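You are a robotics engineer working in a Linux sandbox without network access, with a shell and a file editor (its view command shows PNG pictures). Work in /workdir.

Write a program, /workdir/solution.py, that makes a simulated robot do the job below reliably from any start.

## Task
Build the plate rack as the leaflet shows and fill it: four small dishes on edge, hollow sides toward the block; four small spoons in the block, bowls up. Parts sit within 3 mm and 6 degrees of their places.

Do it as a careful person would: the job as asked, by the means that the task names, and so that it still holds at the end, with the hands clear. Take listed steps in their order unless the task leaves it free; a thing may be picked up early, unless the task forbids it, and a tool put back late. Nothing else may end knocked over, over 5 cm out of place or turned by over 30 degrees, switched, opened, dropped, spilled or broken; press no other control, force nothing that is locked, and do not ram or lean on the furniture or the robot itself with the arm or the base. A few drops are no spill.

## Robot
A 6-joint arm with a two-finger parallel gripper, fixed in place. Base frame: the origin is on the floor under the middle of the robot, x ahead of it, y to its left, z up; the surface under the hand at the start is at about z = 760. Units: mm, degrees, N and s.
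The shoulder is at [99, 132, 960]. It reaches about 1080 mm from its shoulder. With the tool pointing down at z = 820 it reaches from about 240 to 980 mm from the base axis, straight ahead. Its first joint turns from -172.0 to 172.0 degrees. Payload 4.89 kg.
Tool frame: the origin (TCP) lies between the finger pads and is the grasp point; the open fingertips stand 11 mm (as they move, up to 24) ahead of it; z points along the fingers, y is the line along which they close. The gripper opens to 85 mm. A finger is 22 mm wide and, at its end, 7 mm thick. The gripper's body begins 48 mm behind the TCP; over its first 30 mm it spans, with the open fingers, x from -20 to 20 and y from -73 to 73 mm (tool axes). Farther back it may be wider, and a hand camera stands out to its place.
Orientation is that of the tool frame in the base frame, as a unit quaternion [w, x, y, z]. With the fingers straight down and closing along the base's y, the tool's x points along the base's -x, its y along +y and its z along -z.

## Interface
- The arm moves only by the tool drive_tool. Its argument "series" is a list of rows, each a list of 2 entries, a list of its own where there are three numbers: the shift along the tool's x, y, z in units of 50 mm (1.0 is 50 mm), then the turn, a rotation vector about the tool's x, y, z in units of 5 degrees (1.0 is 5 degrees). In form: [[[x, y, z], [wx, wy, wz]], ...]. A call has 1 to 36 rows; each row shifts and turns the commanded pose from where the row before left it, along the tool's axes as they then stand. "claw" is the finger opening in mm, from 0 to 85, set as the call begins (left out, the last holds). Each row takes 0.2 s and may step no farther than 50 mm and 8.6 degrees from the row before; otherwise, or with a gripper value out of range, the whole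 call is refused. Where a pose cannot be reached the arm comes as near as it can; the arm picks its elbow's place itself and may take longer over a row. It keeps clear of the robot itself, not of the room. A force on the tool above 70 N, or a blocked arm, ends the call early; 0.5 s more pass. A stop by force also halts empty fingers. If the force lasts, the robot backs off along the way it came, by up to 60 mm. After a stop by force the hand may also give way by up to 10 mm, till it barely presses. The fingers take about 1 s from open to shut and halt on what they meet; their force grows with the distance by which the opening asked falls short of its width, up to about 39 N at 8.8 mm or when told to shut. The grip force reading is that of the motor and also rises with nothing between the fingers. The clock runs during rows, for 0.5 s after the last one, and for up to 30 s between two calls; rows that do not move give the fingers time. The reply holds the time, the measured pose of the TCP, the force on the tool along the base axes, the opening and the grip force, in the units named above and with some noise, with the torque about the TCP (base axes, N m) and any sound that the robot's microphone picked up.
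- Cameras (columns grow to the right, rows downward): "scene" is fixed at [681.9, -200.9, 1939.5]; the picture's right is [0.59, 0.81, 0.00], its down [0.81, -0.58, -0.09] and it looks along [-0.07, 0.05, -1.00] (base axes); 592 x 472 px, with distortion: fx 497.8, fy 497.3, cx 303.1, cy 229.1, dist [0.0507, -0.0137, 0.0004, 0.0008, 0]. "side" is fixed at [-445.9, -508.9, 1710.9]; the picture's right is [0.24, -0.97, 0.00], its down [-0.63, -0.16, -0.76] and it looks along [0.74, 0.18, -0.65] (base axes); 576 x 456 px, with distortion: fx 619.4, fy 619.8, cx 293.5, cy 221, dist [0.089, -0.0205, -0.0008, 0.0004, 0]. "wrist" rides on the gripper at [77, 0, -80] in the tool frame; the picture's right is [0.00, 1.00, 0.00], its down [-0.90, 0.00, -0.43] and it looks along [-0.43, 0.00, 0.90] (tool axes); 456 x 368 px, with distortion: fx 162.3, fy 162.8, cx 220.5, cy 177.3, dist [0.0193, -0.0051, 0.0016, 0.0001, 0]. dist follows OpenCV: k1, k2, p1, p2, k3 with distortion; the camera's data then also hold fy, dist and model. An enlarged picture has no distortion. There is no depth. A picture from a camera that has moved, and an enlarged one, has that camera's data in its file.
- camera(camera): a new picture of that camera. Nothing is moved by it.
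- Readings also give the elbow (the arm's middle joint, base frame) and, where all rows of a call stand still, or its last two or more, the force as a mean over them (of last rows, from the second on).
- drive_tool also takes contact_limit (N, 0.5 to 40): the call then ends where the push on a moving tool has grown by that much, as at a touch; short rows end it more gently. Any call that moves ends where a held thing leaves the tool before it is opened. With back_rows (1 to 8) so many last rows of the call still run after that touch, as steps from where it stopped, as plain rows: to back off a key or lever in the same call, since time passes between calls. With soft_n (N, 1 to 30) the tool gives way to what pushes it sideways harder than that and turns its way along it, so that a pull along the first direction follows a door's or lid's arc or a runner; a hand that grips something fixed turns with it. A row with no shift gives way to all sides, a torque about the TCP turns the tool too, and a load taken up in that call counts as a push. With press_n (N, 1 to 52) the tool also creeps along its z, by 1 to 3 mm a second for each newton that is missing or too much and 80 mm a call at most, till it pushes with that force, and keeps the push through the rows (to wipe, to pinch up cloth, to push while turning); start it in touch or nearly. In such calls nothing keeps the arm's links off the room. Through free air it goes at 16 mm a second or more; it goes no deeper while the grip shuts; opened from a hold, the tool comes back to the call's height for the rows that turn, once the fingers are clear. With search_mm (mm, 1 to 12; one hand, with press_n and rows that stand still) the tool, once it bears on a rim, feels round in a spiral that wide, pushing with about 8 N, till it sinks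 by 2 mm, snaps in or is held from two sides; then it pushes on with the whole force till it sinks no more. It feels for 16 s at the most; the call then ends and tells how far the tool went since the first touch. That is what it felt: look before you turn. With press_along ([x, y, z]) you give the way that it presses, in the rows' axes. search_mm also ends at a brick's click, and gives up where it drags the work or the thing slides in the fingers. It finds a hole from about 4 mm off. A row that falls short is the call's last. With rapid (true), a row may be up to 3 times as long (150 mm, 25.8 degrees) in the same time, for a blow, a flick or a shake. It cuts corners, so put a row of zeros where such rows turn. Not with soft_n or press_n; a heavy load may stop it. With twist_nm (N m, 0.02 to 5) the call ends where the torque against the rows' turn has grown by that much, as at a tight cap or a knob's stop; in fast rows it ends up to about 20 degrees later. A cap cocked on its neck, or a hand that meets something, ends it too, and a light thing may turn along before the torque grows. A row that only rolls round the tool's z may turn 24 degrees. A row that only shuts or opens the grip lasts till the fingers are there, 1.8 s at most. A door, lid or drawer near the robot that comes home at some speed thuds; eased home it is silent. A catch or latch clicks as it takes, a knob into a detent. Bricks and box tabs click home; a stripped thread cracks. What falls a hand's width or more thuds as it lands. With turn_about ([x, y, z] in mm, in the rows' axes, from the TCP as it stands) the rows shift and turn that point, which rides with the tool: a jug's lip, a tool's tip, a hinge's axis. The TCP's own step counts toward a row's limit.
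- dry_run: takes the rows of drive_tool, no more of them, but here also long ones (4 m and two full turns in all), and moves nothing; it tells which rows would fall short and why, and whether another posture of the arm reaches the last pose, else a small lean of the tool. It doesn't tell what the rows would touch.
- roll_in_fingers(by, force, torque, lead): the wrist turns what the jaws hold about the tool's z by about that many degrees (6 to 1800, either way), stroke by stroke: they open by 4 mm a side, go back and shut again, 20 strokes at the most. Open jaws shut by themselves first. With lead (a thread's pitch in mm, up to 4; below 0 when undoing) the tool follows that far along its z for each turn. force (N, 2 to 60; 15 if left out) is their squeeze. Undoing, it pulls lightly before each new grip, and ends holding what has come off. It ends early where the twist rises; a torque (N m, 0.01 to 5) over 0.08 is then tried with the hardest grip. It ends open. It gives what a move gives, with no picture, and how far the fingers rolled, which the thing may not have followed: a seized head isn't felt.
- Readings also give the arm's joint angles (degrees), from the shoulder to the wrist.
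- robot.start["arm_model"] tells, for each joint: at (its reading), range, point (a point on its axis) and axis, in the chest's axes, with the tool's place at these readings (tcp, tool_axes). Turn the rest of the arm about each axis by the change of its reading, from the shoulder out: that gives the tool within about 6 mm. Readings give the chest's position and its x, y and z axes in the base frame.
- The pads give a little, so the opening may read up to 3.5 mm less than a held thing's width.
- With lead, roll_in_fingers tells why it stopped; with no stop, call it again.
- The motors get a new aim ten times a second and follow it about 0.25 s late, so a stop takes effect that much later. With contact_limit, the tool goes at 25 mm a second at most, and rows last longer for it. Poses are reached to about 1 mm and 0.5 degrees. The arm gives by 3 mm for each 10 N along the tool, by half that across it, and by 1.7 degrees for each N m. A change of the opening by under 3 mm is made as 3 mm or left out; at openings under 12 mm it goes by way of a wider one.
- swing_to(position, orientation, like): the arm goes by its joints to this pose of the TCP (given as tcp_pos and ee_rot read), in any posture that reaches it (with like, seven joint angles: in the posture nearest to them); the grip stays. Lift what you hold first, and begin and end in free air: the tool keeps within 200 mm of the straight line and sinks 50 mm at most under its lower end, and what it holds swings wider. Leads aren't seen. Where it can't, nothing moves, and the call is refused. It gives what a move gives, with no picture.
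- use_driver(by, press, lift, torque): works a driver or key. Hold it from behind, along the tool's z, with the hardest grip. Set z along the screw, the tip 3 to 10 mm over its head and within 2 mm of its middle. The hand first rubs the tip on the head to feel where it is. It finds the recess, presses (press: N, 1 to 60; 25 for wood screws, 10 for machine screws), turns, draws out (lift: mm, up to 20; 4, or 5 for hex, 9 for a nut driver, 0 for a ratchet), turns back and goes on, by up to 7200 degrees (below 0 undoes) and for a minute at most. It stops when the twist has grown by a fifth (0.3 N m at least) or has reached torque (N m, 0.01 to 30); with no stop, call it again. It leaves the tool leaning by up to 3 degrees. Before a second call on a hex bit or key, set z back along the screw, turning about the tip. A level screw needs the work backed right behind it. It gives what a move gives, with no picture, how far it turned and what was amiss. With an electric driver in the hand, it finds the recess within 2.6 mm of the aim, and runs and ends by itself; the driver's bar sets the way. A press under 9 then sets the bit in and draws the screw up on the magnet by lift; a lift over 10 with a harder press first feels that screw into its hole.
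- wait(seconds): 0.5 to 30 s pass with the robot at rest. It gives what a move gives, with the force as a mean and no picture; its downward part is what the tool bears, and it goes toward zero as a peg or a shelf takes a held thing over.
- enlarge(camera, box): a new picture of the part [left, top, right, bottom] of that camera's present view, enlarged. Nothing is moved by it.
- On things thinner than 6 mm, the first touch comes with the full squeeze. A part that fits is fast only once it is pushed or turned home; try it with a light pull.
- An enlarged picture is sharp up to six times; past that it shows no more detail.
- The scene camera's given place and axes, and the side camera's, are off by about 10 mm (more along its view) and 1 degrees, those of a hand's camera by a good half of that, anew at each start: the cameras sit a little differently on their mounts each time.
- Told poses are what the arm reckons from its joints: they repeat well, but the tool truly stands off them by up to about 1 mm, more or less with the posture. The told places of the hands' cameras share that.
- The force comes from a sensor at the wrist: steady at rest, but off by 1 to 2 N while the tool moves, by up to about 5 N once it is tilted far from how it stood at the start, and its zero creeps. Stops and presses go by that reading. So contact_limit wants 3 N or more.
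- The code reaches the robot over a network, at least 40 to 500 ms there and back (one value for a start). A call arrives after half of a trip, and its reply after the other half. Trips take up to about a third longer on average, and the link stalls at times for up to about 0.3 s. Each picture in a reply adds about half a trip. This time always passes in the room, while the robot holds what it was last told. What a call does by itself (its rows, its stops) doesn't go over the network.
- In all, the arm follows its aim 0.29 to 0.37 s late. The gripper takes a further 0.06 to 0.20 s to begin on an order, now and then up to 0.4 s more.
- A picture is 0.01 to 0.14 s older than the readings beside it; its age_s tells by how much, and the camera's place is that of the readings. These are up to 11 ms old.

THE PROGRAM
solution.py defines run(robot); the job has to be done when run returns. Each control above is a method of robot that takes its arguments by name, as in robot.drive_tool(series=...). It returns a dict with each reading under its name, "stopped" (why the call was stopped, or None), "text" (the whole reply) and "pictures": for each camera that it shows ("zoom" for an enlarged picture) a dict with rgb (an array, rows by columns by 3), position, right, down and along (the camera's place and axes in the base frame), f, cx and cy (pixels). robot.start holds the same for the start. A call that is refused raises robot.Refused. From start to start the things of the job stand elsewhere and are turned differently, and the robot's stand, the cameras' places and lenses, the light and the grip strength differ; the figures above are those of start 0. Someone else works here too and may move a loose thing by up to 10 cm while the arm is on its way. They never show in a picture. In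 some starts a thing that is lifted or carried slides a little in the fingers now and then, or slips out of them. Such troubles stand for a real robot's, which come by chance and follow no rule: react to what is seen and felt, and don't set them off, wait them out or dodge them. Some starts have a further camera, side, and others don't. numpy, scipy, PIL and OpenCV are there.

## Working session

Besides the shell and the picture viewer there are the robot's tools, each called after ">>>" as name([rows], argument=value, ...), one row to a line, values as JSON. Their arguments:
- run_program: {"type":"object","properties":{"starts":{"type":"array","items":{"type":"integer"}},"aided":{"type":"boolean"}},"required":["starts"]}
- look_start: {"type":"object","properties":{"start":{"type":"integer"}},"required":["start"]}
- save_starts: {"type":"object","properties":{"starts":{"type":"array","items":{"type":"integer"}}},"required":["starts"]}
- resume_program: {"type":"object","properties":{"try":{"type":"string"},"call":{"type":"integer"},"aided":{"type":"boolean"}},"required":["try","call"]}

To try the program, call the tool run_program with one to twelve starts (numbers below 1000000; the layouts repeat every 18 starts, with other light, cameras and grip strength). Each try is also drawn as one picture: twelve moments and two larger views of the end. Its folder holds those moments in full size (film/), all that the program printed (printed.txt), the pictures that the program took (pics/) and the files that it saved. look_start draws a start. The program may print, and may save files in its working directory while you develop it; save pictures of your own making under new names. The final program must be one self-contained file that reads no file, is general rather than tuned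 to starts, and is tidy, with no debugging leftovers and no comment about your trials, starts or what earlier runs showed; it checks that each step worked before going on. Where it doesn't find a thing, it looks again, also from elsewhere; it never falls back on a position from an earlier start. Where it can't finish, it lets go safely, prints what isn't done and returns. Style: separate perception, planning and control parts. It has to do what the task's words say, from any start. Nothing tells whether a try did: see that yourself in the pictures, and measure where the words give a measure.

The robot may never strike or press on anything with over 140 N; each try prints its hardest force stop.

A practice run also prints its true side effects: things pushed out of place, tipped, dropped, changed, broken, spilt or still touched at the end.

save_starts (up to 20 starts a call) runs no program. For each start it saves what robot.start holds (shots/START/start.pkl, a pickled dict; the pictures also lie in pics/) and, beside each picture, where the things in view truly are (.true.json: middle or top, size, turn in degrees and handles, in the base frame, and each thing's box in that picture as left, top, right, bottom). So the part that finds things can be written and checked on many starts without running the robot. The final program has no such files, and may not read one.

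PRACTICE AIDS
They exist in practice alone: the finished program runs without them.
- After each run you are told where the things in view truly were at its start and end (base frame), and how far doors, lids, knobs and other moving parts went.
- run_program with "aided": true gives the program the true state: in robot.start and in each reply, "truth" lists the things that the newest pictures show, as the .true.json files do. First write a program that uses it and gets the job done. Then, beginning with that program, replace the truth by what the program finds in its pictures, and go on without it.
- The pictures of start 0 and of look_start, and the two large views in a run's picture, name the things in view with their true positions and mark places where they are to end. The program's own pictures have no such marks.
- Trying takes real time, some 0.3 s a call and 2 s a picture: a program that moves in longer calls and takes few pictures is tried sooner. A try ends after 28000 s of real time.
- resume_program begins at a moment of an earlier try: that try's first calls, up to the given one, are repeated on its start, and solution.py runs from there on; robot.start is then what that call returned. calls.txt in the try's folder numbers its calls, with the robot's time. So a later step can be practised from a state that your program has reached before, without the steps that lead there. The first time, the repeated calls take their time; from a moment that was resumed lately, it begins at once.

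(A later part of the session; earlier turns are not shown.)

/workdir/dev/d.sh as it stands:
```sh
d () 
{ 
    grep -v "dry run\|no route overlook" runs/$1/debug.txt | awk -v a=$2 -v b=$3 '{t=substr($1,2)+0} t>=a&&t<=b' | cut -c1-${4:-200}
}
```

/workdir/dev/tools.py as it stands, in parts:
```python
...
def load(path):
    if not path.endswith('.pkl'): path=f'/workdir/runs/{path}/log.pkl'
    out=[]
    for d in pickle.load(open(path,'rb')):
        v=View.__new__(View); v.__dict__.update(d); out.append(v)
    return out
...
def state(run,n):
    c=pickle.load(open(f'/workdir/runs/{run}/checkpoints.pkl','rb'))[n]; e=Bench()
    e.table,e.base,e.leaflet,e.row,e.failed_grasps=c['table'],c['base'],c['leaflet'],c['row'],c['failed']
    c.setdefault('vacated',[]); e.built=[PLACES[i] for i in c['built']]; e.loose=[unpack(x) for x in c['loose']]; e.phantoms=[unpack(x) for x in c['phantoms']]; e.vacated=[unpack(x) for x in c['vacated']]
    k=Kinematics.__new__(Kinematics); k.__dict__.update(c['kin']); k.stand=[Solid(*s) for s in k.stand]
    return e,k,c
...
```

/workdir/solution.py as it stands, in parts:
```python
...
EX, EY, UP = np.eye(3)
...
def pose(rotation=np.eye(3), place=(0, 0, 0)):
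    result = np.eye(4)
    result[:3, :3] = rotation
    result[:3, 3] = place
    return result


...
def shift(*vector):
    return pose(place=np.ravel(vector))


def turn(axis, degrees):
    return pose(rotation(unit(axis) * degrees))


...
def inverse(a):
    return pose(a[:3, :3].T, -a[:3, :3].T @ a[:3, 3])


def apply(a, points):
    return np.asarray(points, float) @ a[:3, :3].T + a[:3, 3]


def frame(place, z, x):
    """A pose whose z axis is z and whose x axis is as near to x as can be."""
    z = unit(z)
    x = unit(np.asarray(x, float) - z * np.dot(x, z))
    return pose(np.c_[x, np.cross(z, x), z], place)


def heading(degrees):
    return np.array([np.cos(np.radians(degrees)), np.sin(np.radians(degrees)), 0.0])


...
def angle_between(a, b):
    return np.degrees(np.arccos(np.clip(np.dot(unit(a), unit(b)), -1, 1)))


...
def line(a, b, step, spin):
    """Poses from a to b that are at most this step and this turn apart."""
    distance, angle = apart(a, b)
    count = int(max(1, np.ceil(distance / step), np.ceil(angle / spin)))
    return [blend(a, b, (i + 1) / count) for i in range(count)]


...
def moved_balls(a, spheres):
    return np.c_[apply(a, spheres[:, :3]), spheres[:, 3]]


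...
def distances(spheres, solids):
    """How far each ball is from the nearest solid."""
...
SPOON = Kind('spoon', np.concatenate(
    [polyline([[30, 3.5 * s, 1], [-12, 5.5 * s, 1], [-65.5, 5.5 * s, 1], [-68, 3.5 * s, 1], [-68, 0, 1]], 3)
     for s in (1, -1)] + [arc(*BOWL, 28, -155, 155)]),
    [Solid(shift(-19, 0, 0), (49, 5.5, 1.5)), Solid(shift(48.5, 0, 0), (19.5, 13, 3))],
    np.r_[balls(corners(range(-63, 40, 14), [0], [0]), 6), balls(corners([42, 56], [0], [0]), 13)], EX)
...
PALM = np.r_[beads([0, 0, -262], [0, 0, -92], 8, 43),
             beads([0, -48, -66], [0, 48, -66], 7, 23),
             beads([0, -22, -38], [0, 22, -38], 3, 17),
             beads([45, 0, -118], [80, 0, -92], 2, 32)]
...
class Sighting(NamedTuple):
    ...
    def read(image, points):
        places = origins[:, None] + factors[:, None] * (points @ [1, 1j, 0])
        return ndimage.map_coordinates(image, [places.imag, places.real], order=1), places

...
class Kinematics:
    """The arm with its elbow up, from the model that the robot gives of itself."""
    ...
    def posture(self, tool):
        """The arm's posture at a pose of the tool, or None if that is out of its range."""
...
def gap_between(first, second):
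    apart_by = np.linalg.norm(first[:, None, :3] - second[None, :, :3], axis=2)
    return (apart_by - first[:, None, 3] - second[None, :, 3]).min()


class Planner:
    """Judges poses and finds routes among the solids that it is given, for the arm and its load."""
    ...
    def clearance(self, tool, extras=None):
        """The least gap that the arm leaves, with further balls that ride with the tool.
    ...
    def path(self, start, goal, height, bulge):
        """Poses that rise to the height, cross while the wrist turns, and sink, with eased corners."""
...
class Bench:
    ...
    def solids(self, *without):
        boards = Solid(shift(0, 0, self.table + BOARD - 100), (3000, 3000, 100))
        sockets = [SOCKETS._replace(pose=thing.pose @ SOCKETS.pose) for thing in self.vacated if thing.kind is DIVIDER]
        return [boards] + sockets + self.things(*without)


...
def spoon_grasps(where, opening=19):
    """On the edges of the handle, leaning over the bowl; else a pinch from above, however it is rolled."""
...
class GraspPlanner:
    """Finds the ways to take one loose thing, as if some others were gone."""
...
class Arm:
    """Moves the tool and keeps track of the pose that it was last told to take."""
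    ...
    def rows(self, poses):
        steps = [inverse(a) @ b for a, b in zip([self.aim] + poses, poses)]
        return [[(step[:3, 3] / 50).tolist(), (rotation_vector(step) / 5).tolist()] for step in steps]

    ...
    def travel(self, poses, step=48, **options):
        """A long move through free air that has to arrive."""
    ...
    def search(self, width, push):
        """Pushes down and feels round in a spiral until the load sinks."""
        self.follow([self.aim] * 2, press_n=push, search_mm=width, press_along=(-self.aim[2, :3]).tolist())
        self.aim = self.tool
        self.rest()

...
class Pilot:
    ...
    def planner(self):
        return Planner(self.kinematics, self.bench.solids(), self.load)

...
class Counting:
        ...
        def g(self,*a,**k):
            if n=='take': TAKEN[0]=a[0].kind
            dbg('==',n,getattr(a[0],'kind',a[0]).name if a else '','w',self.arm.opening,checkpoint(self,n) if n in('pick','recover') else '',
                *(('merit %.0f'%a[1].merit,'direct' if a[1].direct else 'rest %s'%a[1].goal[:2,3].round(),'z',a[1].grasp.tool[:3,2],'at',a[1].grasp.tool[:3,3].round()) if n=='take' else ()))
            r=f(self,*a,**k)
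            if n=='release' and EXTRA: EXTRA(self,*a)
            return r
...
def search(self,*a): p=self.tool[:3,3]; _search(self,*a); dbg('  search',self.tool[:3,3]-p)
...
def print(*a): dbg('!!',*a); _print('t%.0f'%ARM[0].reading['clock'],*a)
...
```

>>> run_program(starts=[66,76,77,78,79,80,81,82,83,84,85,86])

```text
start 66: the program ran to its end; ended at 2316 s after 1394 calls; force stops 0; side effects: none; picture: runs/046_start66/film.png
truly, at the start (base frame, mm): plate rack base middle [452.0, -272.0, 776.0], turned -130.0 degrees; wire divider middle [323.0, -455.0, 833.0], turned -135.0 degrees; wire divider middle [300.0, -478.0, 833.0], turned -135.0 degrees; wire divider middle [278.0, -500.0, 833.0], turned -135.0 degrees; wire divider middle [255.0, -523.0, 833.0], turned -135.0 degrees; wire divider middle [232.0, -545.0, 833.0], turned -135.0 degrees; small steel dish middle [767.0, 39.0, 777.0], turned 44.0 degrees; small steel dish middle [647.0, -76.0, 777.0], turned 44.0 degrees; small steel dish middle [890.0, -91.0, 777.0], turned 44.0 degrees; small steel dish middle [762.0, -195.0, 777.0], turned 44.0 degrees; spoon block middle [216.0, -383.0, 798.0], turned -36.0 degrees; small steel spoon middle [177.0, -535.0, 778.0], turned -135.0 degrees; small steel spoon middle [154.0, -557.0, 778.0], turned -135.0 degrees; small steel spoon middle [132.0, -580.0, 778.0], turned -135.0 degrees; small steel spoon middle [109.0, -603.0, 778.0], turned -135.0 degrees; small blue board middle [209.0, -513.0, 771.0], turned -135.0 degrees
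truly, at the end (base frame, mm): plate rack base middle [452.0, -272.0, 776.0], turned -131.0 degrees; wire divider middle [535.0, -175.0, 831.0], turned -131.0 degrees; wire divider middle [515.0, -197.0, 831.0], turned -131.0 degrees; wire divider middle [496.0, -220.0, 831.0], turned -131.0 degrees; wire divider middle [476.0, -243.0, 831.0], turned -131.0 degrees; wire divider middle [455.0, -268.0, 831.0], turned -131.0 degrees; small steel dish middle [507.0, -206.0, 849.0], turned -39.0 degrees; small steel dish middle [467.0, -250.0, 850.0], turned -37.0 degrees; small steel dish middle [525.0, -182.0, 850.0], turned -37.0 degrees; small steel dish middle [488.0, -230.0, 849.0], turned -31.0 degrees; spoon block middle [393.0, -340.0, 810.0], turned 49.0 degrees; small steel spoon middle [430.0, -372.0, 864.0], turned -131.0 degrees; small steel spoon middle [407.0, -353.0, 864.0], turned -131.0 degrees; small steel spoon middle [384.0, -333.0, 864.0], turned -131.0 degrees; small steel spoon middle [358.0, -310.0, 864.0], turned -132.0 degrees; plate rack leaflet middle [574.0, -472.0, 893.0], turned -135.0 degrees
t1776 Spoon: it does not go in.
t1973 Spoon: it does not go in.
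t2037 Spoon: the spoon is not seen in the fingers.

start 76: the program ran to its end; ended at 1515 s after 974 calls; force stops 0; side effects: none; picture: runs/046_start76/film.png
truly, at the start (base frame, mm): plate rack base middle [651.0, -339.0, 776.0], turned -135.0 degrees; wire divider middle [500.0, -490.0, 833.0], turned -135.0 degrees; wire divider middle [477.0, -513.0, 833.0], turned -135.0 degrees; wire divider middle [454.0, -536.0, 833.0], turned -135.0 degrees; wire divider middle [432.0, -558.0, 833.0], turned -135.0 degrees; wire divider middle [409.0, -581.0, 833.0], turned -135.0 degrees; small steel dish middle [926.0, 21.0, 777.0], turned 43.0 degrees; small steel dish middle [804.0, -92.0, 777.0], turned 43.0 degrees; small steel dish middle [1085.0, -74.0, 777.0], turned -145.0 degrees; small steel dish middle [957.0, -231.0, 777.0], turned 52.0 degrees; spoon block middle [491.0, -296.0, 790.0], turned 101.0 degrees; small steel spoon middle [354.0, -570.0, 778.0], turned -135.0 degrees; small steel spoon middle [331.0, -593.0, 778.0], turned -135.0 degrees; small steel spoon middle [308.0, -615.0, 778.0], turned -135.0 degrees; small steel spoon middle [286.0, -638.0, 778.0], turned -135.0 degrees; small blue board middle [385.0, -548.0, 771.0], turned -135.0 degrees
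truly, at the end (base frame, mm): plate rack base middle [651.0, -340.0, 776.0], turned -135.0 degrees; wire divider middle [742.0, -250.0, 831.0], turned -135.0 degrees; wire divider middle [721.0, -271.0, 831.0], turned -135.0 degrees; wire divider middle [699.0, -292.0, 831.0], turned -135.0 degrees; wire divider middle [678.0, -313.0, 831.0], turned -135.0 degrees; wire divider middle [655.0, -336.0, 831.0], turned -135.0 degrees; small steel dish middle [710.0, -277.0, 850.0], turned -43.0 degrees; small steel dish middle [668.0, -319.0, 850.0], turned -42.0 degrees; small steel dish middle [733.0, -257.0, 849.0], turned 134.0 degrees; small steel dish middle [689.0, -299.0, 850.0], turned -44.0 degrees; spoon block middle [587.0, -403.0, 810.0], turned 44.0 degrees; small steel spoon middle [618.0, -436.0, 864.0], turned -135.0 degrees; small steel spoon middle [600.0, -416.0, 864.0], turned -136.0 degrees; small steel spoon middle [579.0, -394.0, 864.0], turned -135.0 degrees; small steel spoon middle [555.0, -370.0, 864.0], turned -136.0 degrees; plate rack leaflet middle [732.0, -520.0, 893.0], turned -135.0 degrees

start 77: the program ran to its end; ended at 1496 s after 954 calls; force stops 0; side effects: none; picture: runs/046_start77/film.png
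truly, at the start (base frame, mm): plate rack base middle [644.0, -330.0, 776.0], turned -137.0 degrees; wire divider middle [500.0, -490.0, 833.0], turned -135.0 degrees; wire divider middle [477.0, -513.0, 833.0], turned -135.0 degrees; wire divider middle [454.0, -536.0, 833.0], turned -135.0 degrees; wire divider middle [432.0, -558.0, 833.0], turned -135.0 degrees; wire divider middle [409.0, -581.0, 833.0], turned -135.0 degrees; small steel dish middle [929.0, 10.0, 777.0], turned 46.0 degrees; small steel dish middle [814.0, -109.0, 777.0], turned 46.0 degrees; small steel dish middle [1048.0, -105.0, 777.0], turned 46.0 degrees; small steel dish middle [985.0, -289.0, 776.0], turned -141.0 degrees; spoon block middle [381.0, -416.0, 798.0], turned 162.0 degrees; small steel spoon middle [354.0, -570.0, 778.0], turned -135.0 degrees; small steel spoon middle [331.0, -593.0, 778.0], turned -135.0 degrees; small steel spoon middle [308.0, -615.0, 778.0], turned -135.0 degrees; small steel spoon middle [286.0, -638.0, 778.0], turned -135.0 degrees
truly, at the end (base frame, mm): plate rack base middle [643.0, -330.0, 776.0], turned -138.0 degrees; wire divider middle [738.0, -244.0, 831.0], turned -138.0 degrees; wire divider middle [716.0, -264.0, 831.0], turned -138.0 degrees; wire divider middle [694.0, -285.0, 831.0], turned -138.0 degrees; wire divider middle [672.0, -305.0, 831.0], turned -138.0 degrees; wire divider middle [647.0, -327.0, 831.0], turned -138.0 degrees; small steel dish middle [706.0, -271.0, 849.0], turned -45.0 degrees; small steel dish middle [664.0, -314.0, 850.0], turned -43.0 degrees; small steel dish middle [728.0, -250.0, 850.0], turned -48.0 degrees; small steel dish middle [684.0, -290.0, 850.0], turned 133.0 degrees; spoon block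 middle [577.0, -391.0, 810.0], turned -138.0 degrees; small steel spoon middle [608.0, -426.0, 864.0], turned -138.0 degrees; small steel spoon middle [588.0, -404.0, 864.0], turned -138.0 degrees; small steel spoon middle [568.0, -381.0, 864.0], turned -138.0 degrees; small steel spoon middle [547.0, -359.0, 864.0], turned -137.0 degrees; plate rack leaflet middle [732.0, -520.0, 893.0], turned -135.0 degrees

start 78: the program ran to its end; ended at 1803 s after 1092 calls; force stops 0; side effects: none; picture: runs/046_start78/film.png
truly, at the start (base frame, mm): plate rack base middle [509.0, -269.0, 776.0], turned -135.0 degrees; wire divider middle [358.0, -420.0, 833.0], turned -135.0 degrees; wire divider middle [336.0, -442.0, 833.0], turned -135.0 degrees; wire divider middle [313.0, -465.0, 833.0], turned -135.0 degrees; wire divider middle [290.0, -487.0, 833.0], turned -135.0 degrees; wire divider middle [268.0, -510.0, 833.0], turned -135.0 degrees; small steel dish middle [765.0, 74.0, 777.0], turned 45.0 degrees; small steel dish middle [648.0, -44.0, 777.0], turned 45.0 degrees; small steel dish middle [938.0, -47.0, 777.0], turned 80.0 degrees; small steel dish middle [798.0, -208.0, 777.0], turned -124.0 degrees; spoon block middle [344.0, -240.0, 790.0], turned 110.0 degrees; small steel spoon middle [212.0, -499.0, 778.0], turned -135.0 degrees; small steel spoon middle [190.0, -522.0, 778.0], turned -135.0 degrees; small steel spoon middle [167.0, -545.0, 778.0], turned -135.0 degrees; small steel spoon middle [144.0, -567.0, 778.0], turned -135.0 degrees; lid middle [173.0, -817.0, 997.0], turned 45.0 degrees
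truly, at the end (base frame, mm): plate rack base middle [509.0, -268.0, 776.0], turned -135.0 degrees; wire divider middle [600.0, -178.0, 831.0], turned -135.0 degrees; wire divider middle [579.0, -199.0, 831.0], turned -135.0 degrees; wire divider middle [557.0, -221.0, 831.0], turned -135.0 degrees; wire divider middle [536.0, -242.0, 831.0], turned -135.0 degrees; wire divider middle [513.0, -265.0, 831.0], turned -135.0 degrees; small steel dish middle [570.0, -208.0, 849.0], turned -43.0 degrees; small steel dish middle [526.0, -249.0, 849.0], turned -41.0 degrees; small steel dish middle [591.0, -187.0, 849.0], turned -47.0 degrees; small steel dish middle [549.0, -229.0, 849.0], turned 142.0 degrees; spoon block middle [445.0, -332.0, 810.0], turned 45.0 degrees; small steel spoon middle [480.0, -365.0, 864.0], turned -135.0 degrees; small steel spoon middle [458.0, -345.0, 864.0], turned -135.0 degrees; small steel spoon middle [437.0, -323.0, 864.0], turned -135.0 degrees; small steel spoon middle [413.0, -301.0, 864.0], turned -135.0 degrees; plate rack leaflet middle [590.0, -449.0, 893.0], turned -135.0 degrees
t1156 Dish: the arm was stopped: stopped in row 6: the held thing left the tool; the commanded pose is now the measured one.

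start 79: the program ran to its end; ended at 2077 s after 1090 calls; force stops 0; side effects: none; picture: runs/046_start79/film.png
truly, at the start (base frame, mm): plate rack base middle [580.0, -269.0, 776.0], turned -135.0 degrees; wire divider middle [429.0, -420.0, 833.0], turned -135.0 degrees; wire divider middle [406.0, -442.0, 833.0], turned -135.0 degrees; wire divider middle [384.0, -465.0, 833.0], turned -135.0 degrees; wire divider middle [361.0, -487.0, 833.0], turned -135.0 degrees; wire divider middle [338.0, -510.0, 833.0], turned -135.0 degrees; small steel dish middle [852.0, 81.0, 777.0], turned 40.0 degrees; small steel dish middle [724.0, -25.0, 777.0], turned 40.0 degrees; small steel dish middle [1025.0, -78.0, 777.0], turned -34.0 degrees; small steel dish middle [831.0, -153.0, 777.0], turned 40.0 degrees; spoon block middle [315.0, -332.0, 798.0], turned -64.0 degrees; small steel spoon middle [283.0, -499.0, 778.0], turned -135.0 degrees; small steel spoon middle [260.0, -522.0, 778.0], turned -135.0 degrees; small steel spoon middle [238.0, -545.0, 778.0], turned -135.0 degrees; small steel spoon middle [215.0, -567.0, 778.0], turned -135.0 degrees; plate rack leaflet middle [661.0, -449.0, 893.0], turned -135.0 degrees
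truly, at the end (base frame, mm): plate rack base middle [579.0, -269.0, 776.0], turned -135.0 degrees; wire divider middle [670.0, -178.0, 831.0], turned -135.0 degrees; wire divider middle [649.0, -200.0, 831.0], turned -135.0 degrees; wire divider middle [628.0, -221.0, 831.0], turned -135.0 degrees; wire divider middle [607.0, -242.0, 831.0], turned -135.0 degrees; wire divider middle [583.0, -265.0, 831.0], turned -135.0 degrees; small steel dish middle [642.0, -210.0, 850.0], turned -43.0 degrees; small steel dish middle [621.0, -231.0, 850.0], turned -43.0 degrees; small steel dish middle [662.0, -187.0, 849.0], turned -63.0 degrees; small steel dish middle [597.0, -250.0, 849.0], turned -43.0 degrees; spoon block middle [515.0, -332.0, 810.0], turned 45.0 degrees; small steel spoon middle [550.0, -366.0, 864.0], turned -135.0 degrees; small steel spoon middle [528.0, -345.0, 864.0], turned -135.0 degrees; small steel spoon middle [506.0, -323.0, 864.0], turned -135.0 degrees; small steel spoon middle [485.0, -302.0, 864.0], turned -135.0 degrees; plate rack leaflet middle [661.0, -449.0, 893.0], turned -135.0 degrees
t925 Dish: it is no longer where it was seen.

start 80: the program ran to its end; ended at 2329 s after 1338 calls; force stops 0; side effects: none; picture: runs/046_start80/film.png
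truly, at the start (base frame, mm): plate rack base middle [615.0, -163.0, 776.0], turned -135.0 degrees; wire divider middle [464.0, -313.0, 833.0], turned -135.0 degrees; wire divider middle [442.0, -336.0, 833.0], turned -135.0 degrees; wire divider middle [419.0, -359.0, 833.0], turned -135.0 degrees; wire divider middle [396.0, -381.0, 833.0], turned -135.0 degrees; wire divider middle [374.0, -404.0, 833.0], turned -135.0 degrees; small steel dish middle [880.0, 183.0, 777.0], turned 45.0 degrees; small steel dish middle [762.0, 67.0, 777.0], turned 45.0 degrees; small steel dish middle [1053.0, 85.0, 777.0], turned 61.0 degrees; small steel dish middle [878.0, -51.0, 777.0], turned 45.0 degrees; spoon block middle [463.0, -136.0, 790.0], turned -38.0 degrees; small steel spoon middle [318.0, -393.0, 778.0], turned -135.0 degrees; small steel spoon middle [296.0, -416.0, 778.0], turned -135.0 degrees; small steel spoon middle [273.0, -438.0, 778.0], turned -135.0 degrees; small steel spoon middle [250.0, -461.0, 778.0], turned -135.0 degrees; small blue board middle [350.0, -371.0, 771.0], turned -135.0 degrees
truly, at the end (base frame, mm): plate rack base middle [613.0, -162.0, 776.0], turned -136.0 degrees; wire divider middle [706.0, -74.0, 831.0], turned -136.0 degrees; wire divider middle [684.0, -95.0, 831.0], turned 44.0 degrees; wire divider middle [662.0, -116.0, 831.0], turned -136.0 degrees; wire divider middle [641.0, -136.0, 831.0], turned -136.0 degrees; wire divider middle [616.0, -159.0, 831.0], turned -136.0 degrees; small steel dish middle [675.0, -103.0, 849.0], turned -45.0 degrees; small steel dish middle [630.0, -143.0, 849.0], turned -43.0 degrees; small steel dish middle [697.0, -82.0, 849.0], turned -46.0 degrees; small steel dish middle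 [654.0, -123.0, 849.0], turned -45.0 degrees; spoon block middle [548.0, -224.0, 810.0], turned -136.0 degrees; small steel spoon middle [579.0, -256.0, 864.0], turned -136.0 degrees; small steel spoon middle [561.0, -237.0, 864.0], turned -137.0 degrees; small steel spoon middle [540.0, -216.0, 864.0], turned -136.0 degrees; small steel spoon middle [519.0, -193.0, 864.0], turned -136.0 degrees; plate rack leaflet middle [718.0, -324.0, 893.0], turned -135.0 degrees
t341 Divider: the arm was stopped: stopped in row 23: the held thing left the tool; the commanded pose is now the measured one.
t1799 Spoon: the arm was stopped: stopped in row 5: the held thing left the tool; the commanded pose is now the measured one.

start 81: the program ran to its end; ended at 1515 s after 1015 calls; force stops 0; side effects: none; picture: runs/046_start81/film.png
truly, at the start (base frame, mm): plate rack base middle [686.0, -304.0, 776.0], turned -135.0 degrees; wire divider middle [535.0, -455.0, 833.0], turned -135.0 degrees; wire divider middle [512.0, -478.0, 833.0], turned -135.0 degrees; wire divider middle [490.0, -500.0, 833.0], turned -135.0 degrees; wire divider middle [467.0, -523.0, 833.0], turned -135.0 degrees; wire divider middle [445.0, -545.0, 833.0], turned -135.0 degrees; small steel dish middle [912.0, 56.0, 777.0], turned 50.0 degrees; small steel dish middle [806.0, -71.0, 777.0], turned 50.0 degrees; small steel dish middle [1120.0, -11.0, 776.0], turned 9.0 degrees; small steel dish middle [933.0, -178.0, 777.0], turned 50.0 degrees; spoon block middle [622.0, -162.0, 790.0], turned 96.0 degrees; small steel spoon middle [389.0, -535.0, 778.0], turned -135.0 degrees; small steel spoon middle [366.0, -557.0, 778.0], turned -135.0 degrees; small steel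 spoon middle [344.0, -580.0, 778.0], turned -135.0 degrees; small steel spoon middle [321.0, -603.0, 778.0], turned -135.0 degrees; small blue board middle [421.0, -513.0, 771.0], turned -135.0 degrees
truly, at the end (base frame, mm): plate rack base middle [686.0, -305.0, 776.0], turned -135.0 degrees; wire divider middle [777.0, -214.0, 831.0], turned -135.0 degrees; wire divider middle [756.0, -236.0, 831.0], turned -135.0 degrees; wire divider middle [734.0, -257.0, 831.0], turned -135.0 degrees; wire divider middle [713.0, -278.0, 831.0], turned -135.0 degrees; wire divider middle [690.0, -301.0, 831.0], turned -135.0 degrees; small steel dish middle [747.0, -244.0, 849.0], turned -41.0 degrees; small steel dish middle [705.0, -286.0, 849.0], turned -42.0 degrees; small steel dish middle [769.0, -223.0, 849.0], turned -71.0 degrees; small steel dish middle [725.0, -263.0, 850.0], turned -44.0 degrees; spoon block middle [623.0, -368.0, 810.0], turned 44.0 degrees; small steel spoon middle [656.0, -402.0, 864.0], turned -136.0 degrees; small steel spoon middle [635.0, -381.0, 864.0], turned -136.0 degrees; small steel spoon middle [615.0, -359.0, 864.0], turned -136.0 degrees; small steel spoon middle [593.0, -338.0, 864.0], turned -136.0 degrees; plate rack leaflet middle [767.0, -484.0, 893.0], turned -135.0 degrees

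start 82: the program ran to its end; ended at 1653 s after 1079 calls; force stops 0; side effects: none; picture: runs/046_start82/film.png
truly, at the start (base frame, mm): plate rack base middle [509.0, -269.0, 776.0], turned -135.0 degrees; wire divider middle [358.0, -420.0, 833.0], turned -135.0 degrees; wire divider middle [336.0, -442.0, 833.0], turned -135.0 degrees; wire divider middle [313.0, -465.0, 833.0], turned -135.0 degrees; wire divider middle [290.0, -487.0, 833.0], turned -135.0 degrees; wire divider middle [268.0, -510.0, 833.0], turned -135.0 degrees; small steel dish middle [794.0, 83.0, 777.0], turned 39.0 degrees; small steel dish middle [665.0, -22.0, 777.0], turned 39.0 degrees; small steel dish middle [924.0, -37.0, 777.0], turned -50.0 degrees; small steel dish middle [770.0, -150.0, 777.0], turned 39.0 degrees; spoon block middle [365.0, -206.0, 790.0], turned 169.0 degrees; small steel spoon middle [212.0, -499.0, 778.0], turned -135.0 degrees; small steel spoon middle [190.0, -522.0, 778.0], turned -135.0 degrees; small steel spoon middle [167.0, -545.0, 778.0], turned -135.0 degrees; small steel spoon middle [144.0, -567.0, 778.0], turned -135.0 degrees; plate rack leaflet middle [590.0, -449.0, 893.0], turned -135.0 degrees
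truly, at the end (base frame, mm): plate rack base middle [509.0, -269.0, 776.0], turned -135.0 degrees; wire divider middle [600.0, -179.0, 831.0], turned -135.0 degrees; wire divider middle [579.0, -200.0, 831.0], turned -135.0 degrees; wire divider middle [558.0, -221.0, 831.0], turned -135.0 degrees; wire divider middle [536.0, -242.0, 831.0], turned -135.0 degrees; wire divider middle [513.0, -266.0, 831.0], turned -135.0 degrees; small steel dish middle [569.0, -206.0, 850.0], turned -44.0 degrees; small steel dish middle [549.0, -229.0, 849.0], turned -43.0 degrees; small steel dish middle [594.0, -188.0, 850.0], turned -50.0 degrees; small steel dish middle [529.0, -252.0, 850.0], turned -43.0 degrees; spoon block middle [445.0, -332.0, 810.0], turned -135.0 degrees; small steel spoon middle [478.0, -365.0, 864.0], turned -135.0 degrees; small steel spoon middle [459.0, -345.0, 864.0], turned -135.0 degrees; small steel spoon middle [438.0, -324.0, 864.0], turned -135.0 degrees; small steel spoon middle [416.0, -302.0, 864.0], turned -135.0 degrees; plate rack leaflet middle [590.0, -449.0, 893.0], turned -135.0 degrees
t846 Dish: it is no longer where it was seen.

start 83: the program ran to its end; ended at 1709 s after 1144 calls; force stops 0; side effects: none; picture: runs/046_start83/film.png
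truly, at the start (base frame, mm): plate rack base middle [613.0, -225.0, 776.0], turned -136.0 degrees; wire divider middle [464.0, -384.0, 833.0], turned -135.0 degrees; wire divider middle [442.0, -407.0, 833.0], turned -135.0 degrees; wire divider middle [419.0, -429.0, 833.0], turned -135.0 degrees; wire divider middle [396.0, -452.0, 833.0], turned -135.0 degrees; wire divider middle [374.0, -475.0, 833.0], turned -135.0 degrees; small steel dish middle [876.0, 110.0, 777.0], turned 46.0 degrees; small steel dish middle [762.0, -11.0, 777.0], turned 46.0 degrees; small steel dish middle [1046.0, 17.0, 777.0], turned 62.0 degrees; small steel dish middle [923.0, -149.0, 777.0], turned 174.0 degrees; spoon block middle [404.0, -267.0, 797.0], turned 132.0 degrees; small steel spoon middle [318.0, -464.0, 778.0], turned -135.0 degrees; small steel spoon middle [296.0, -487.0, 778.0], turned -135.0 degrees; small steel spoon middle [273.0, -509.0, 778.0], turned -135.0 degrees; small steel spoon middle [250.0, -532.0, 778.0], turned -135.0 degrees; large blue board middle [879.0, -8.0, 764.0], turned -134.0 degrees
truly, at the end (base frame, mm): plate rack base middle [613.0, -225.0, 776.0], turned -136.0 degrees; wire divider middle [706.0, -137.0, 831.0], turned -136.0 degrees; wire divider middle [684.0, -157.0, 831.0], turned -136.0 degrees; wire divider middle [662.0, -178.0, 831.0], turned -136.0 degrees; wire divider middle [641.0, -199.0, 831.0], turned -136.0 degrees; wire divider middle [617.0, -222.0, 831.0], turned -136.0 degrees; small steel dish middle [675.0, -164.0, 849.0], turned -43.0 degrees; small steel dish middle [631.0, -206.0, 849.0], turned -43.0 degrees; small steel dish middle [697.0, -144.0, 850.0], turned -45.0 degrees; small steel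 dish middle [653.0, -186.0, 850.0], turned 134.0 degrees; spoon block middle [548.0, -287.0, 810.0], turned -136.0 degrees; small steel spoon middle [581.0, -323.0, 864.0], turned -136.0 degrees; small steel spoon middle [560.0, -300.0, 864.0], turned -136.0 degrees; small steel spoon middle [539.0, -278.0, 864.0], turned -136.0 degrees; small steel spoon middle [519.0, -257.0, 864.0], turned -137.0 degrees; plate rack leaflet middle [696.0, -413.0, 893.0], turned -135.0 degrees

start 84: the program ran to its end; ended at 2248 s after 1542 calls; force stops 0; side effects: none; picture: runs/046_start84/film.png
truly, at the start (base frame, mm): plate rack base middle [452.0, -272.0, 776.0], turned -130.0 degrees; wire divider middle [323.0, -455.0, 833.0], turned -135.0 degrees; wire divider middle [300.0, -478.0, 833.0], turned -135.0 degrees; wire divider middle [278.0, -500.0, 833.0], turned -135.0 degrees; wire divider middle [255.0, -523.0, 833.0], turned -135.0 degrees; wire divider middle [232.0, -545.0, 833.0], turned -135.0 degrees; small steel dish middle [767.0, 39.0, 777.0], turned 44.0 degrees; small steel dish middle [647.0, -76.0, 777.0], turned 44.0 degrees; small steel dish middle [890.0, -91.0, 777.0], turned 44.0 degrees; small steel dish middle [762.0, -195.0, 777.0], turned 44.0 degrees; spoon block middle [216.0, -383.0, 798.0], turned -36.0 degrees; small steel spoon middle [177.0, -535.0, 778.0], turned -135.0 degrees; small steel spoon middle [154.0, -557.0, 778.0], turned -135.0 degrees; small steel spoon middle [132.0, -580.0, 778.0], turned -135.0 degrees; small steel spoon middle [109.0, -603.0, 778.0], turned -135.0 degrees; small blue board middle [209.0, -513.0, 771.0], turned -135.0 degrees
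truly, at the end (base frame, mm): plate rack base middle [451.0, -272.0, 776.0], turned -131.0 degrees; wire divider middle [535.0, -174.0, 831.0], turned -131.0 degrees; wire divider middle [515.0, -197.0, 831.0], turned -131.0 degrees; wire divider middle [496.0, -220.0, 831.0], turned -131.0 degrees; wire divider middle [476.0, -243.0, 831.0], turned -131.0 degrees; wire divider middle [455.0, -268.0, 831.0], turned -131.0 degrees; small steel dish middle [508.0, -206.0, 849.0], turned -39.0 degrees; small steel dish middle [467.0, -250.0, 850.0], turned -37.0 degrees; small steel dish middle [527.0, -183.0, 849.0], turned -41.0 degrees; small steel dish middle [488.0, -229.0, 849.0], turned -34.0 degrees; spoon block middle [393.0, -340.0, 810.0], turned 49.0 degrees; small steel spoon middle [428.0, -371.0, 864.0], turned -131.0 degrees; small steel spoon middle [405.0, -350.0, 864.0], turned -131.0 degrees; small steel spoon middle [383.0, -333.0, 864.0], turned -131.0 degrees; small steel spoon middle [360.0, -312.0, 864.0], turned -133.0 degrees; plate rack leaflet middle [574.0, -472.0, 893.0], turned -135.0 degrees
t1103 Dish: it is no longer where it was seen.
t1762 Spoon: it does not go in.
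t1934 Spoon: it does not go in.
t1991 Spoon: the spoon is not seen in the fingers.

start 85: the program ran to its end; ended at 1446 s after 957 calls; force stops 0; side effects: none; picture: runs/046_start85/film.png
truly, at the start (base frame, mm): plate rack base middle [638.0, -246.0, 776.0], turned -140.0 degrees; wire divider middle [500.0, -420.0, 833.0], turned -135.0 degrees; wire divider middle [477.0, -442.0, 833.0], turned -135.0 degrees; wire divider middle [454.0, -465.0, 833.0], turned -135.0 degrees; wire divider middle [432.0, -488.0, 833.0], turned -135.0 degrees; wire divider middle [409.0, -510.0, 833.0], turned -135.0 degrees; small steel dish middle [935.0, 93.0, 777.0], turned 39.0 degrees; small steel dish middle [806.0, -12.0, 777.0], turned 39.0 degrees; small steel dish middle [1101.0, -14.0, 777.0], turned -35.0 degrees; small steel dish middle [911.0, -141.0, 777.0], turned 39.0 degrees; spoon block middle [357.0, -366.0, 798.0], turned -90.0 degrees; small steel spoon middle [353.0, -499.0, 778.0], turned -135.0 degrees; small steel spoon middle [331.0, -522.0, 778.0], turned -135.0 degrees; small steel spoon middle [308.0, -545.0, 778.0], turned -135.0 degrees; small steel spoon middle [286.0, -567.0, 778.0], turned -135.0 degrees
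truly, at the end (base frame, mm): plate rack base middle [638.0, -245.0, 776.0], turned -141.0 degrees; wire divider middle [737.0, -164.0, 831.0], turned -141.0 degrees; wire divider middle [714.0, -183.0, 831.0], turned -141.0 degrees; wire divider middle [691.0, -202.0, 831.0], turned -141.0 degrees; wire divider middle [668.0, -221.0, 831.0], turned -141.0 degrees; wire divider middle [640.0, -244.0, 831.0], turned -141.0 degrees; small steel dish middle [704.0, -189.0, 849.0], turned -49.0 degrees; small steel dish middle [659.0, -231.0, 849.0], turned -47.0 degrees; small steel dish middle [728.0, -171.0, 849.0], turned -69.0 degrees; small steel dish middle [682.0, -209.0, 849.0], turned -50.0 degrees; spoon block middle [569.0, -303.0, 810.0], turned -140.0 degrees; small steel spoon middle [599.0, -339.0, 864.0], turned -140.0 degrees; small steel spoon middle [580.0, -317.0, 864.0], turned -140.0 degrees; small steel spoon middle [560.0, -293.0, 864.0], turned -140.0 degrees; small steel spoon middle [541.0, -270.0, 864.0], turned -141.0 degrees; plate rack leaflet middle [732.0, -449.0, 893.0], turned -135.0 degrees

start 86: the program ran to its end; ended at 1483 s after 953 calls; force stops 0; side effects: none; picture: runs/046_start86/film.png
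truly, at the start (base frame, mm): plate rack base middle [571.0, -263.0, 776.0], turned -138.0 degrees; wire divider middle [429.0, -420.0, 833.0], turned -135.0 degrees; wire divider middle [406.0, -442.0, 833.0], turned -135.0 degrees; wire divider middle [384.0, -465.0, 833.0], turned -135.0 degrees; wire divider middle [361.0, -487.0, 833.0], turned -135.0 degrees; wire divider middle [338.0, -510.0, 833.0], turned -135.0 degrees; small steel dish middle [825.0, 89.0, 777.0], turned 49.0 degrees; small steel dish middle [717.0, -37.0, 777.0], turned 49.0 degrees; small steel dish middle [1008.0, 22.0, 777.0], turned -136.0 degrees; small steel dish middle [843.0, -145.0, 777.0], turned 49.0 degrees; spoon block middle [332.0, -323.0, 798.0], turned -40.0 degrees; small steel spoon middle [283.0, -499.0, 778.0], turned -135.0 degrees; small steel spoon middle [260.0, -522.0, 778.0], turned -135.0 degrees; small steel spoon middle [238.0, -545.0, 778.0], turned -135.0 degrees; small steel spoon middle [215.0, -567.0, 778.0], turned -135.0 degrees; small blue board middle [315.0, -477.0, 771.0], turned -135.0 degrees
truly, at the end (base frame, mm): plate rack base middle [571.0, -263.0, 776.0], turned -139.0 degrees; wire divider middle [667.0, -179.0, 831.0], turned -139.0 degrees; wire divider middle [644.0, -198.0, 831.0], turned -139.0 degrees; wire divider middle [622.0, -218.0, 831.0], turned -139.0 degrees; wire divider middle [599.0, -238.0, 831.0], turned -139.0 degrees; wire divider middle [575.0, -260.0, 831.0], turned -139.0 degrees; small steel dish middle [635.0, -205.0, 849.0], turned -46.0 degrees; small steel dish middle [590.0, -246.0, 849.0], turned -45.0 degrees; small steel dish middle [657.0, -185.0, 850.0], turned 132.0 degrees; small steel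 dish middle [614.0, -227.0, 849.0], turned -40.0 degrees; spoon block middle [503.0, -323.0, 810.0], turned 42.0 degrees; small steel spoon middle [534.0, -358.0, 864.0], turned -138.0 degrees; small steel spoon middle [515.0, -337.0, 864.0], turned -138.0 degrees; small steel spoon middle [495.0, -314.0, 864.0], turned -139.0 degrees; small steel spoon middle [473.0, -288.0, 864.0], turned -138.0 degrees; plate rack leaflet middle [661.0, -449.0, 893.0], turned -135.0 degrees
```

```bash
cd /workdir; source dev/d.sh; d 046_start84 1560 2250 150 | grep -E "take|creep|!!|inspect|unreach|load_stays|review|release|load " | awk 'NR<24 || /!!|take|unre|stays|review|release/' | cut -c1-130; grep -c unreach runs/046_*/debug.txt | tr '\n' ' '
```

```text
t1560   creep True [-0.24 -0.41 -0.06] F [0.8, 1.9, 0.8]
t1565   creep True [-0.24 -0.21 -1.16] F [1.3, 1.6, 0.3]
t1566   fit load_stays 30 [184] q0.78 n30 [-0.02  0.14 -0.15] [ 0.04  0.22 -0.17]
t1566 == release spoon w 10.5 
t1587   review spoon [185, 186] -xxx 0.11 0.58 0.57 0.56
t1601   fit inspect spoon [187, 188] q0.86 n192 [-0.  0.  0.] [-0.  1. -0.] [ 110. -602.  779.] tilt 0
t1601   unreachable [ 346.25 -299.53  863.43] [ 0.49 -0.42 -0.77]
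t1607 == take spoon w 19.6  merit 2 direct z [-0.77  0.   -0.64] at [-0.  0. 17.]
t1613   creep True [0.1  0.19 0.66] F [0.9, -3.5, 1.6]
t1619   load [190] q0.87 [0.22 0.41 0.01] [ 0.    0.79 -0.55]
t1630   load [192] q0.67 [-0.43  0.19 -0.06] [-0.01  0.03  0.01]
t1632   creep True [ 0.24 -0.49  0.38] F [1.2, 2.8, -0.4]
t1635   creep True [ 0.04 -0.59  0.08] F [1.5, 1.9, 0.0]
t1639   creep False [ 0.24 -0.69 39.88] F [0.7, 2.4, -0.8]
t1642   load [193] q0.65 [-0.05  0.25 -0.05] [-0.01  0.1  -0.1 ]
t1644   creep True [ 0.09  0.08 -0.15] F [1.0, 1.7, -0.3]
t1647   creep True [0.19 0.08 0.25] F [0.5, 2.1, 0.3]
t1652   creep False [ 0.19 -0.22 35.45] F [1.0, 1.8, 0.4]
t1655   load [194] q0.70 [-0.15  0.09 -0.04] [-0.01 -0.38  0.23]
t1657   creep True [-0.35  0.04 -0.79] F [1.6, 2.5, -0.9]
t1661   creep True [-0.65  0.14 -0.49] F [1.0, 2.3, 0.3]
t1670   creep False [-0.05  0.34 29.11] F [1.8, 2.1, -0.5]
t1674   load [195] q0.66 [-0.13  0.1   0.01] [0.01 0.22 0.19]
t1762 !! Spoon: it does not go in.
t1934 !! Spoon: it does not go in.
t1991 !! Spoon: the spoon is not seen in the fingers.
t2058   review spoon [231, 232] -xxx 0.11 0.60 0.57 0.58
t2172 == take spoon w 20.3  merit 2 direct z [-0.82  0.   -0.57] at [ 1.  0. 15.]
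t2224   fit load_stays 30 [256] q0.83 n30 [-0.73  0.06 -0.14] [ 0.02  0.13 -0.11]
t2224 == release spoon w 10.5 
t2244   review spoon [257, 258] xxxx 0.61 0.58 0.59 0.55
runs/046_start66/debug.txt:2 runs/046_start76/debug.txt:0 runs/046_start77/debug.txt:0 runs/046_start78/debug.txt:0 runs/046_start79/debug.txt:0 runs/046_start80/debug.txt:0 runs/046_start81/debug.txt:0 runs/046_start82/debug.txt:0 runs/046_start83/debug.txt:0 runs/046_start84/debug.txt:1 runs/046_start85/debug.txt:0 runs/046_start86/debug.txt:0 
```

```bash
cd /workdir; cat > dev/e55.py <<'E'
import re,pickle
def run(robot):
    arm=Arm(robot); k=Kinematics(robot.start); P=Planner(k,[]); rng=np.random.default_rng(1); out=[]
    arm.travel([shift(0,0,60)@arm.aim])
    def parts(tool):
        p=k.posture(tool)
        if p is None: return None
        limbs=p.limbs; hand=moved_balls(tool,PALM); B=np.r_[limbs[16:],hand]; d=distances(B,k.stand)
        return p.spare,d.min(),d.argmin()+16,gap_between(limbs[:20],hand[3:]),gap_between(limbs[:9],np.r_[limbs[24:],hand[:3]])+10
    while len(out)<420:
        b=rng.uniform(-70,0); r=rng.uniform(300,560); z=rng.uniform(800,1000)
        tool=shift(r*heading(b)+z*UP)@turn(heading(b+90+rng.normal(0,40)),-rng.uniform(0,55))@frame([0,0,0],-UP,-heading(b))@turn(UP,rng.choice([0,0,0,rng.uniform(-150,150)]))
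        q=parts(tool)
        if q is None or not -8<min(q[1],8*(q[0]-4),q[3],q[4])<40: continue
        out_=shift(200*heading(b)+60*UP)@tool
        if P.clearance(out_)<40: continue
        first=P.path(arm.aim,out_,-np.inf,0)
        first=first[::-(len(first)//25+1)][::-1]
        poses=first+line(out_,tool,30,5)
        text=robot.dry_run(series=arm.rows(poses))['text']
        m=re.search(r'fall short: row (\d+)',text)
        if m and int(m.group(1))<=len(first): continue
        out.append((tool,q,text))
    pickle.dump(out,open('out.pkl','wb'))
E
cat src/[0-9]*.py dev/e55.py > solution.py
python3 - <<'E'
exec(open('/workdir/dev/tools.py').read().split("if __name__")[0])
e,k,c=state('046_start84',[i for i,c in enumerate(pickle.load(open('/workdir/runs/046_start84/checkpoints.pkl','rb'))) if 1580<c['clock']<1600][0])
thing=[t for t in e.loose if t.kind is SPOON][0]; g=GraspPlanner(k,e,thing)
for gr in spoon_grasps(thing.pose):
    if gr.rough: continue
    tool=thing.pose@gr.tool
    for T in (tool,tool@shift(0,0,-40),shift(0,0,130)@tool):
        p=k.posture(T); B=np.r_[p.limbs[9:],moved_balls(T,PALM)]; D=np.array([distances(B,[s]) for s in g.planner.solids]); i,j=np.unravel_index(D.argmin(),D.shape)
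        print(round(angle_between(tool[:3,2],-UP)),'%.0f'%D.min(),g.planner.solids[i].half,g.planner.solids[i].pose[:3,3],j+9,B[j])
print(apply(inverse(e.leaflet),thing.pose[:3,3]),min(e.row),max(e.row))
E
```

```text
49 36 (3000, 3000, 100) [  0.     0.   667.69] 46 [ 145.29 -606.56  820.3    17.  ]
49 27 (500, 500, 266) [  105.58 -1466.33   759.78] 20 [ 106.24 -691.17 1045.77   44.  ]
49 65 (500, 500, 266) [  105.58 -1466.33   759.78] 37 [ 111.14 -671.25  968.55   23.  ]
54 31 (3000, 3000, 100) [  0.     0.   667.69] 46 [ 147.68 -608.93  816.02   17.  ]
54 6 (500, 500, 266) [  105.58 -1466.33   759.78] 20 [ 117.84 -711.56 1031.57   44.  ]
54 62 (500, 500, 266) [  105.58 -1466.33   759.78] 37 [ 114.6  -674.68  962.34   23.  ]
44 40 (3000, 3000, 100) [  0.     0.   667.69] 46 [ 142.64 -603.94  824.28   17.  ]
44 51 (500, 500, 266) [  105.58 -1466.33   759.78] 20 [  93.81 -670.09 1058.12   44.  ]
44 69 (500, 500, 266) [  105.58 -1466.33   759.78] 37 [ 107.3  -667.45  974.3    23.  ]
59 14 (500, 500, 266) [  105.58 -1466.33   759.78] 20 [ 105.23 -701.73  994.44   44.  ]
59 -7 (500, 500, 266) [  105.58 -1466.33   759.78] 20 [ 128.49 -731.16 1015.52   44.  ]
59 60 (500, 500, 266) [  105.58 -1466.33   759.78] 37 [ 117.67 -677.71  955.73   23.  ]
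[ 421.46 -137.01   19.04] -546.856762831679 421.4588600035836
```

>>> run_program(starts=[66], aided=true)

```text
start 66: the program ran to its end; ended at 155 s after 422 calls; force stops 0; side effects: none; picture: runs/047_start66/film.png
truly, at the start (base frame, mm): plate rack base middle [452.0, -272.0, 776.0], turned -130.0 degrees; wire divider middle [323.0, -455.0, 833.0], turned -135.0 degrees; wire divider middle [300.0, -478.0, 833.0], turned -135.0 degrees; wire divider middle [278.0, -500.0, 833.0], turned -135.0 degrees; wire divider middle [255.0, -523.0, 833.0], turned -135.0 degrees; wire divider middle [232.0, -545.0, 833.0], turned -135.0 degrees; small steel dish middle [767.0, 39.0, 777.0], turned 44.0 degrees; small steel dish middle [647.0, -76.0, 777.0], turned 44.0 degrees; small steel dish middle [890.0, -91.0, 777.0], turned 44.0 degrees; small steel dish middle [762.0, -195.0, 777.0], turned 44.0 degrees; spoon block middle [216.0, -383.0, 798.0], turned -36.0 degrees; small steel spoon middle [177.0, -535.0, 778.0], turned -135.0 degrees; small steel spoon middle [154.0, -557.0, 778.0], turned -135.0 degrees; small steel spoon middle [132.0, -580.0, 778.0], turned -135.0 degrees; small steel spoon middle [109.0, -603.0, 778.0], turned -135.0 degrees; small blue board middle [209.0, -513.0, 771.0], turned -135.0 degrees
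truly, at the end (base frame, mm): plate rack base middle [452.0, -272.0, 776.0], turned -130.0 degrees; wire divider middle [323.0, -455.0, 833.0], turned -135.0 degrees; wire divider middle [300.0, -478.0, 833.0], turned -135.0 degrees; wire divider middle [278.0, -500.0, 833.0], turned -135.0 degrees; wire divider middle [255.0, -523.0, 833.0], turned -135.0 degrees; wire divider middle [232.0, -545.0, 833.0], turned -135.0 degrees; small steel dish middle [767.0, 39.0, 777.0], turned 44.0 degrees; small steel dish middle [647.0, -76.0, 777.0], turned 44.0 degrees; small steel dish middle [890.0, -91.0, 777.0], turned 44.0 degrees; small steel dish middle [762.0, -195.0, 777.0], turned 44.0 degrees; spoon block middle [216.0, -383.0, 798.0], turned -36.0 degrees; small steel spoon middle [177.0, -535.0, 778.0], turned -135.0 degrees; small steel spoon middle [154.0, -557.0, 778.0], turned -135.0 degrees; small steel spoon middle [132.0, -580.0, 778.0], turned -135.0 degrees; small steel spoon middle [109.0, -603.0, 778.0], turned -135.0 degrees; small blue board middle [209.0, -513.0, 771.0], turned -135.0 degrees
```

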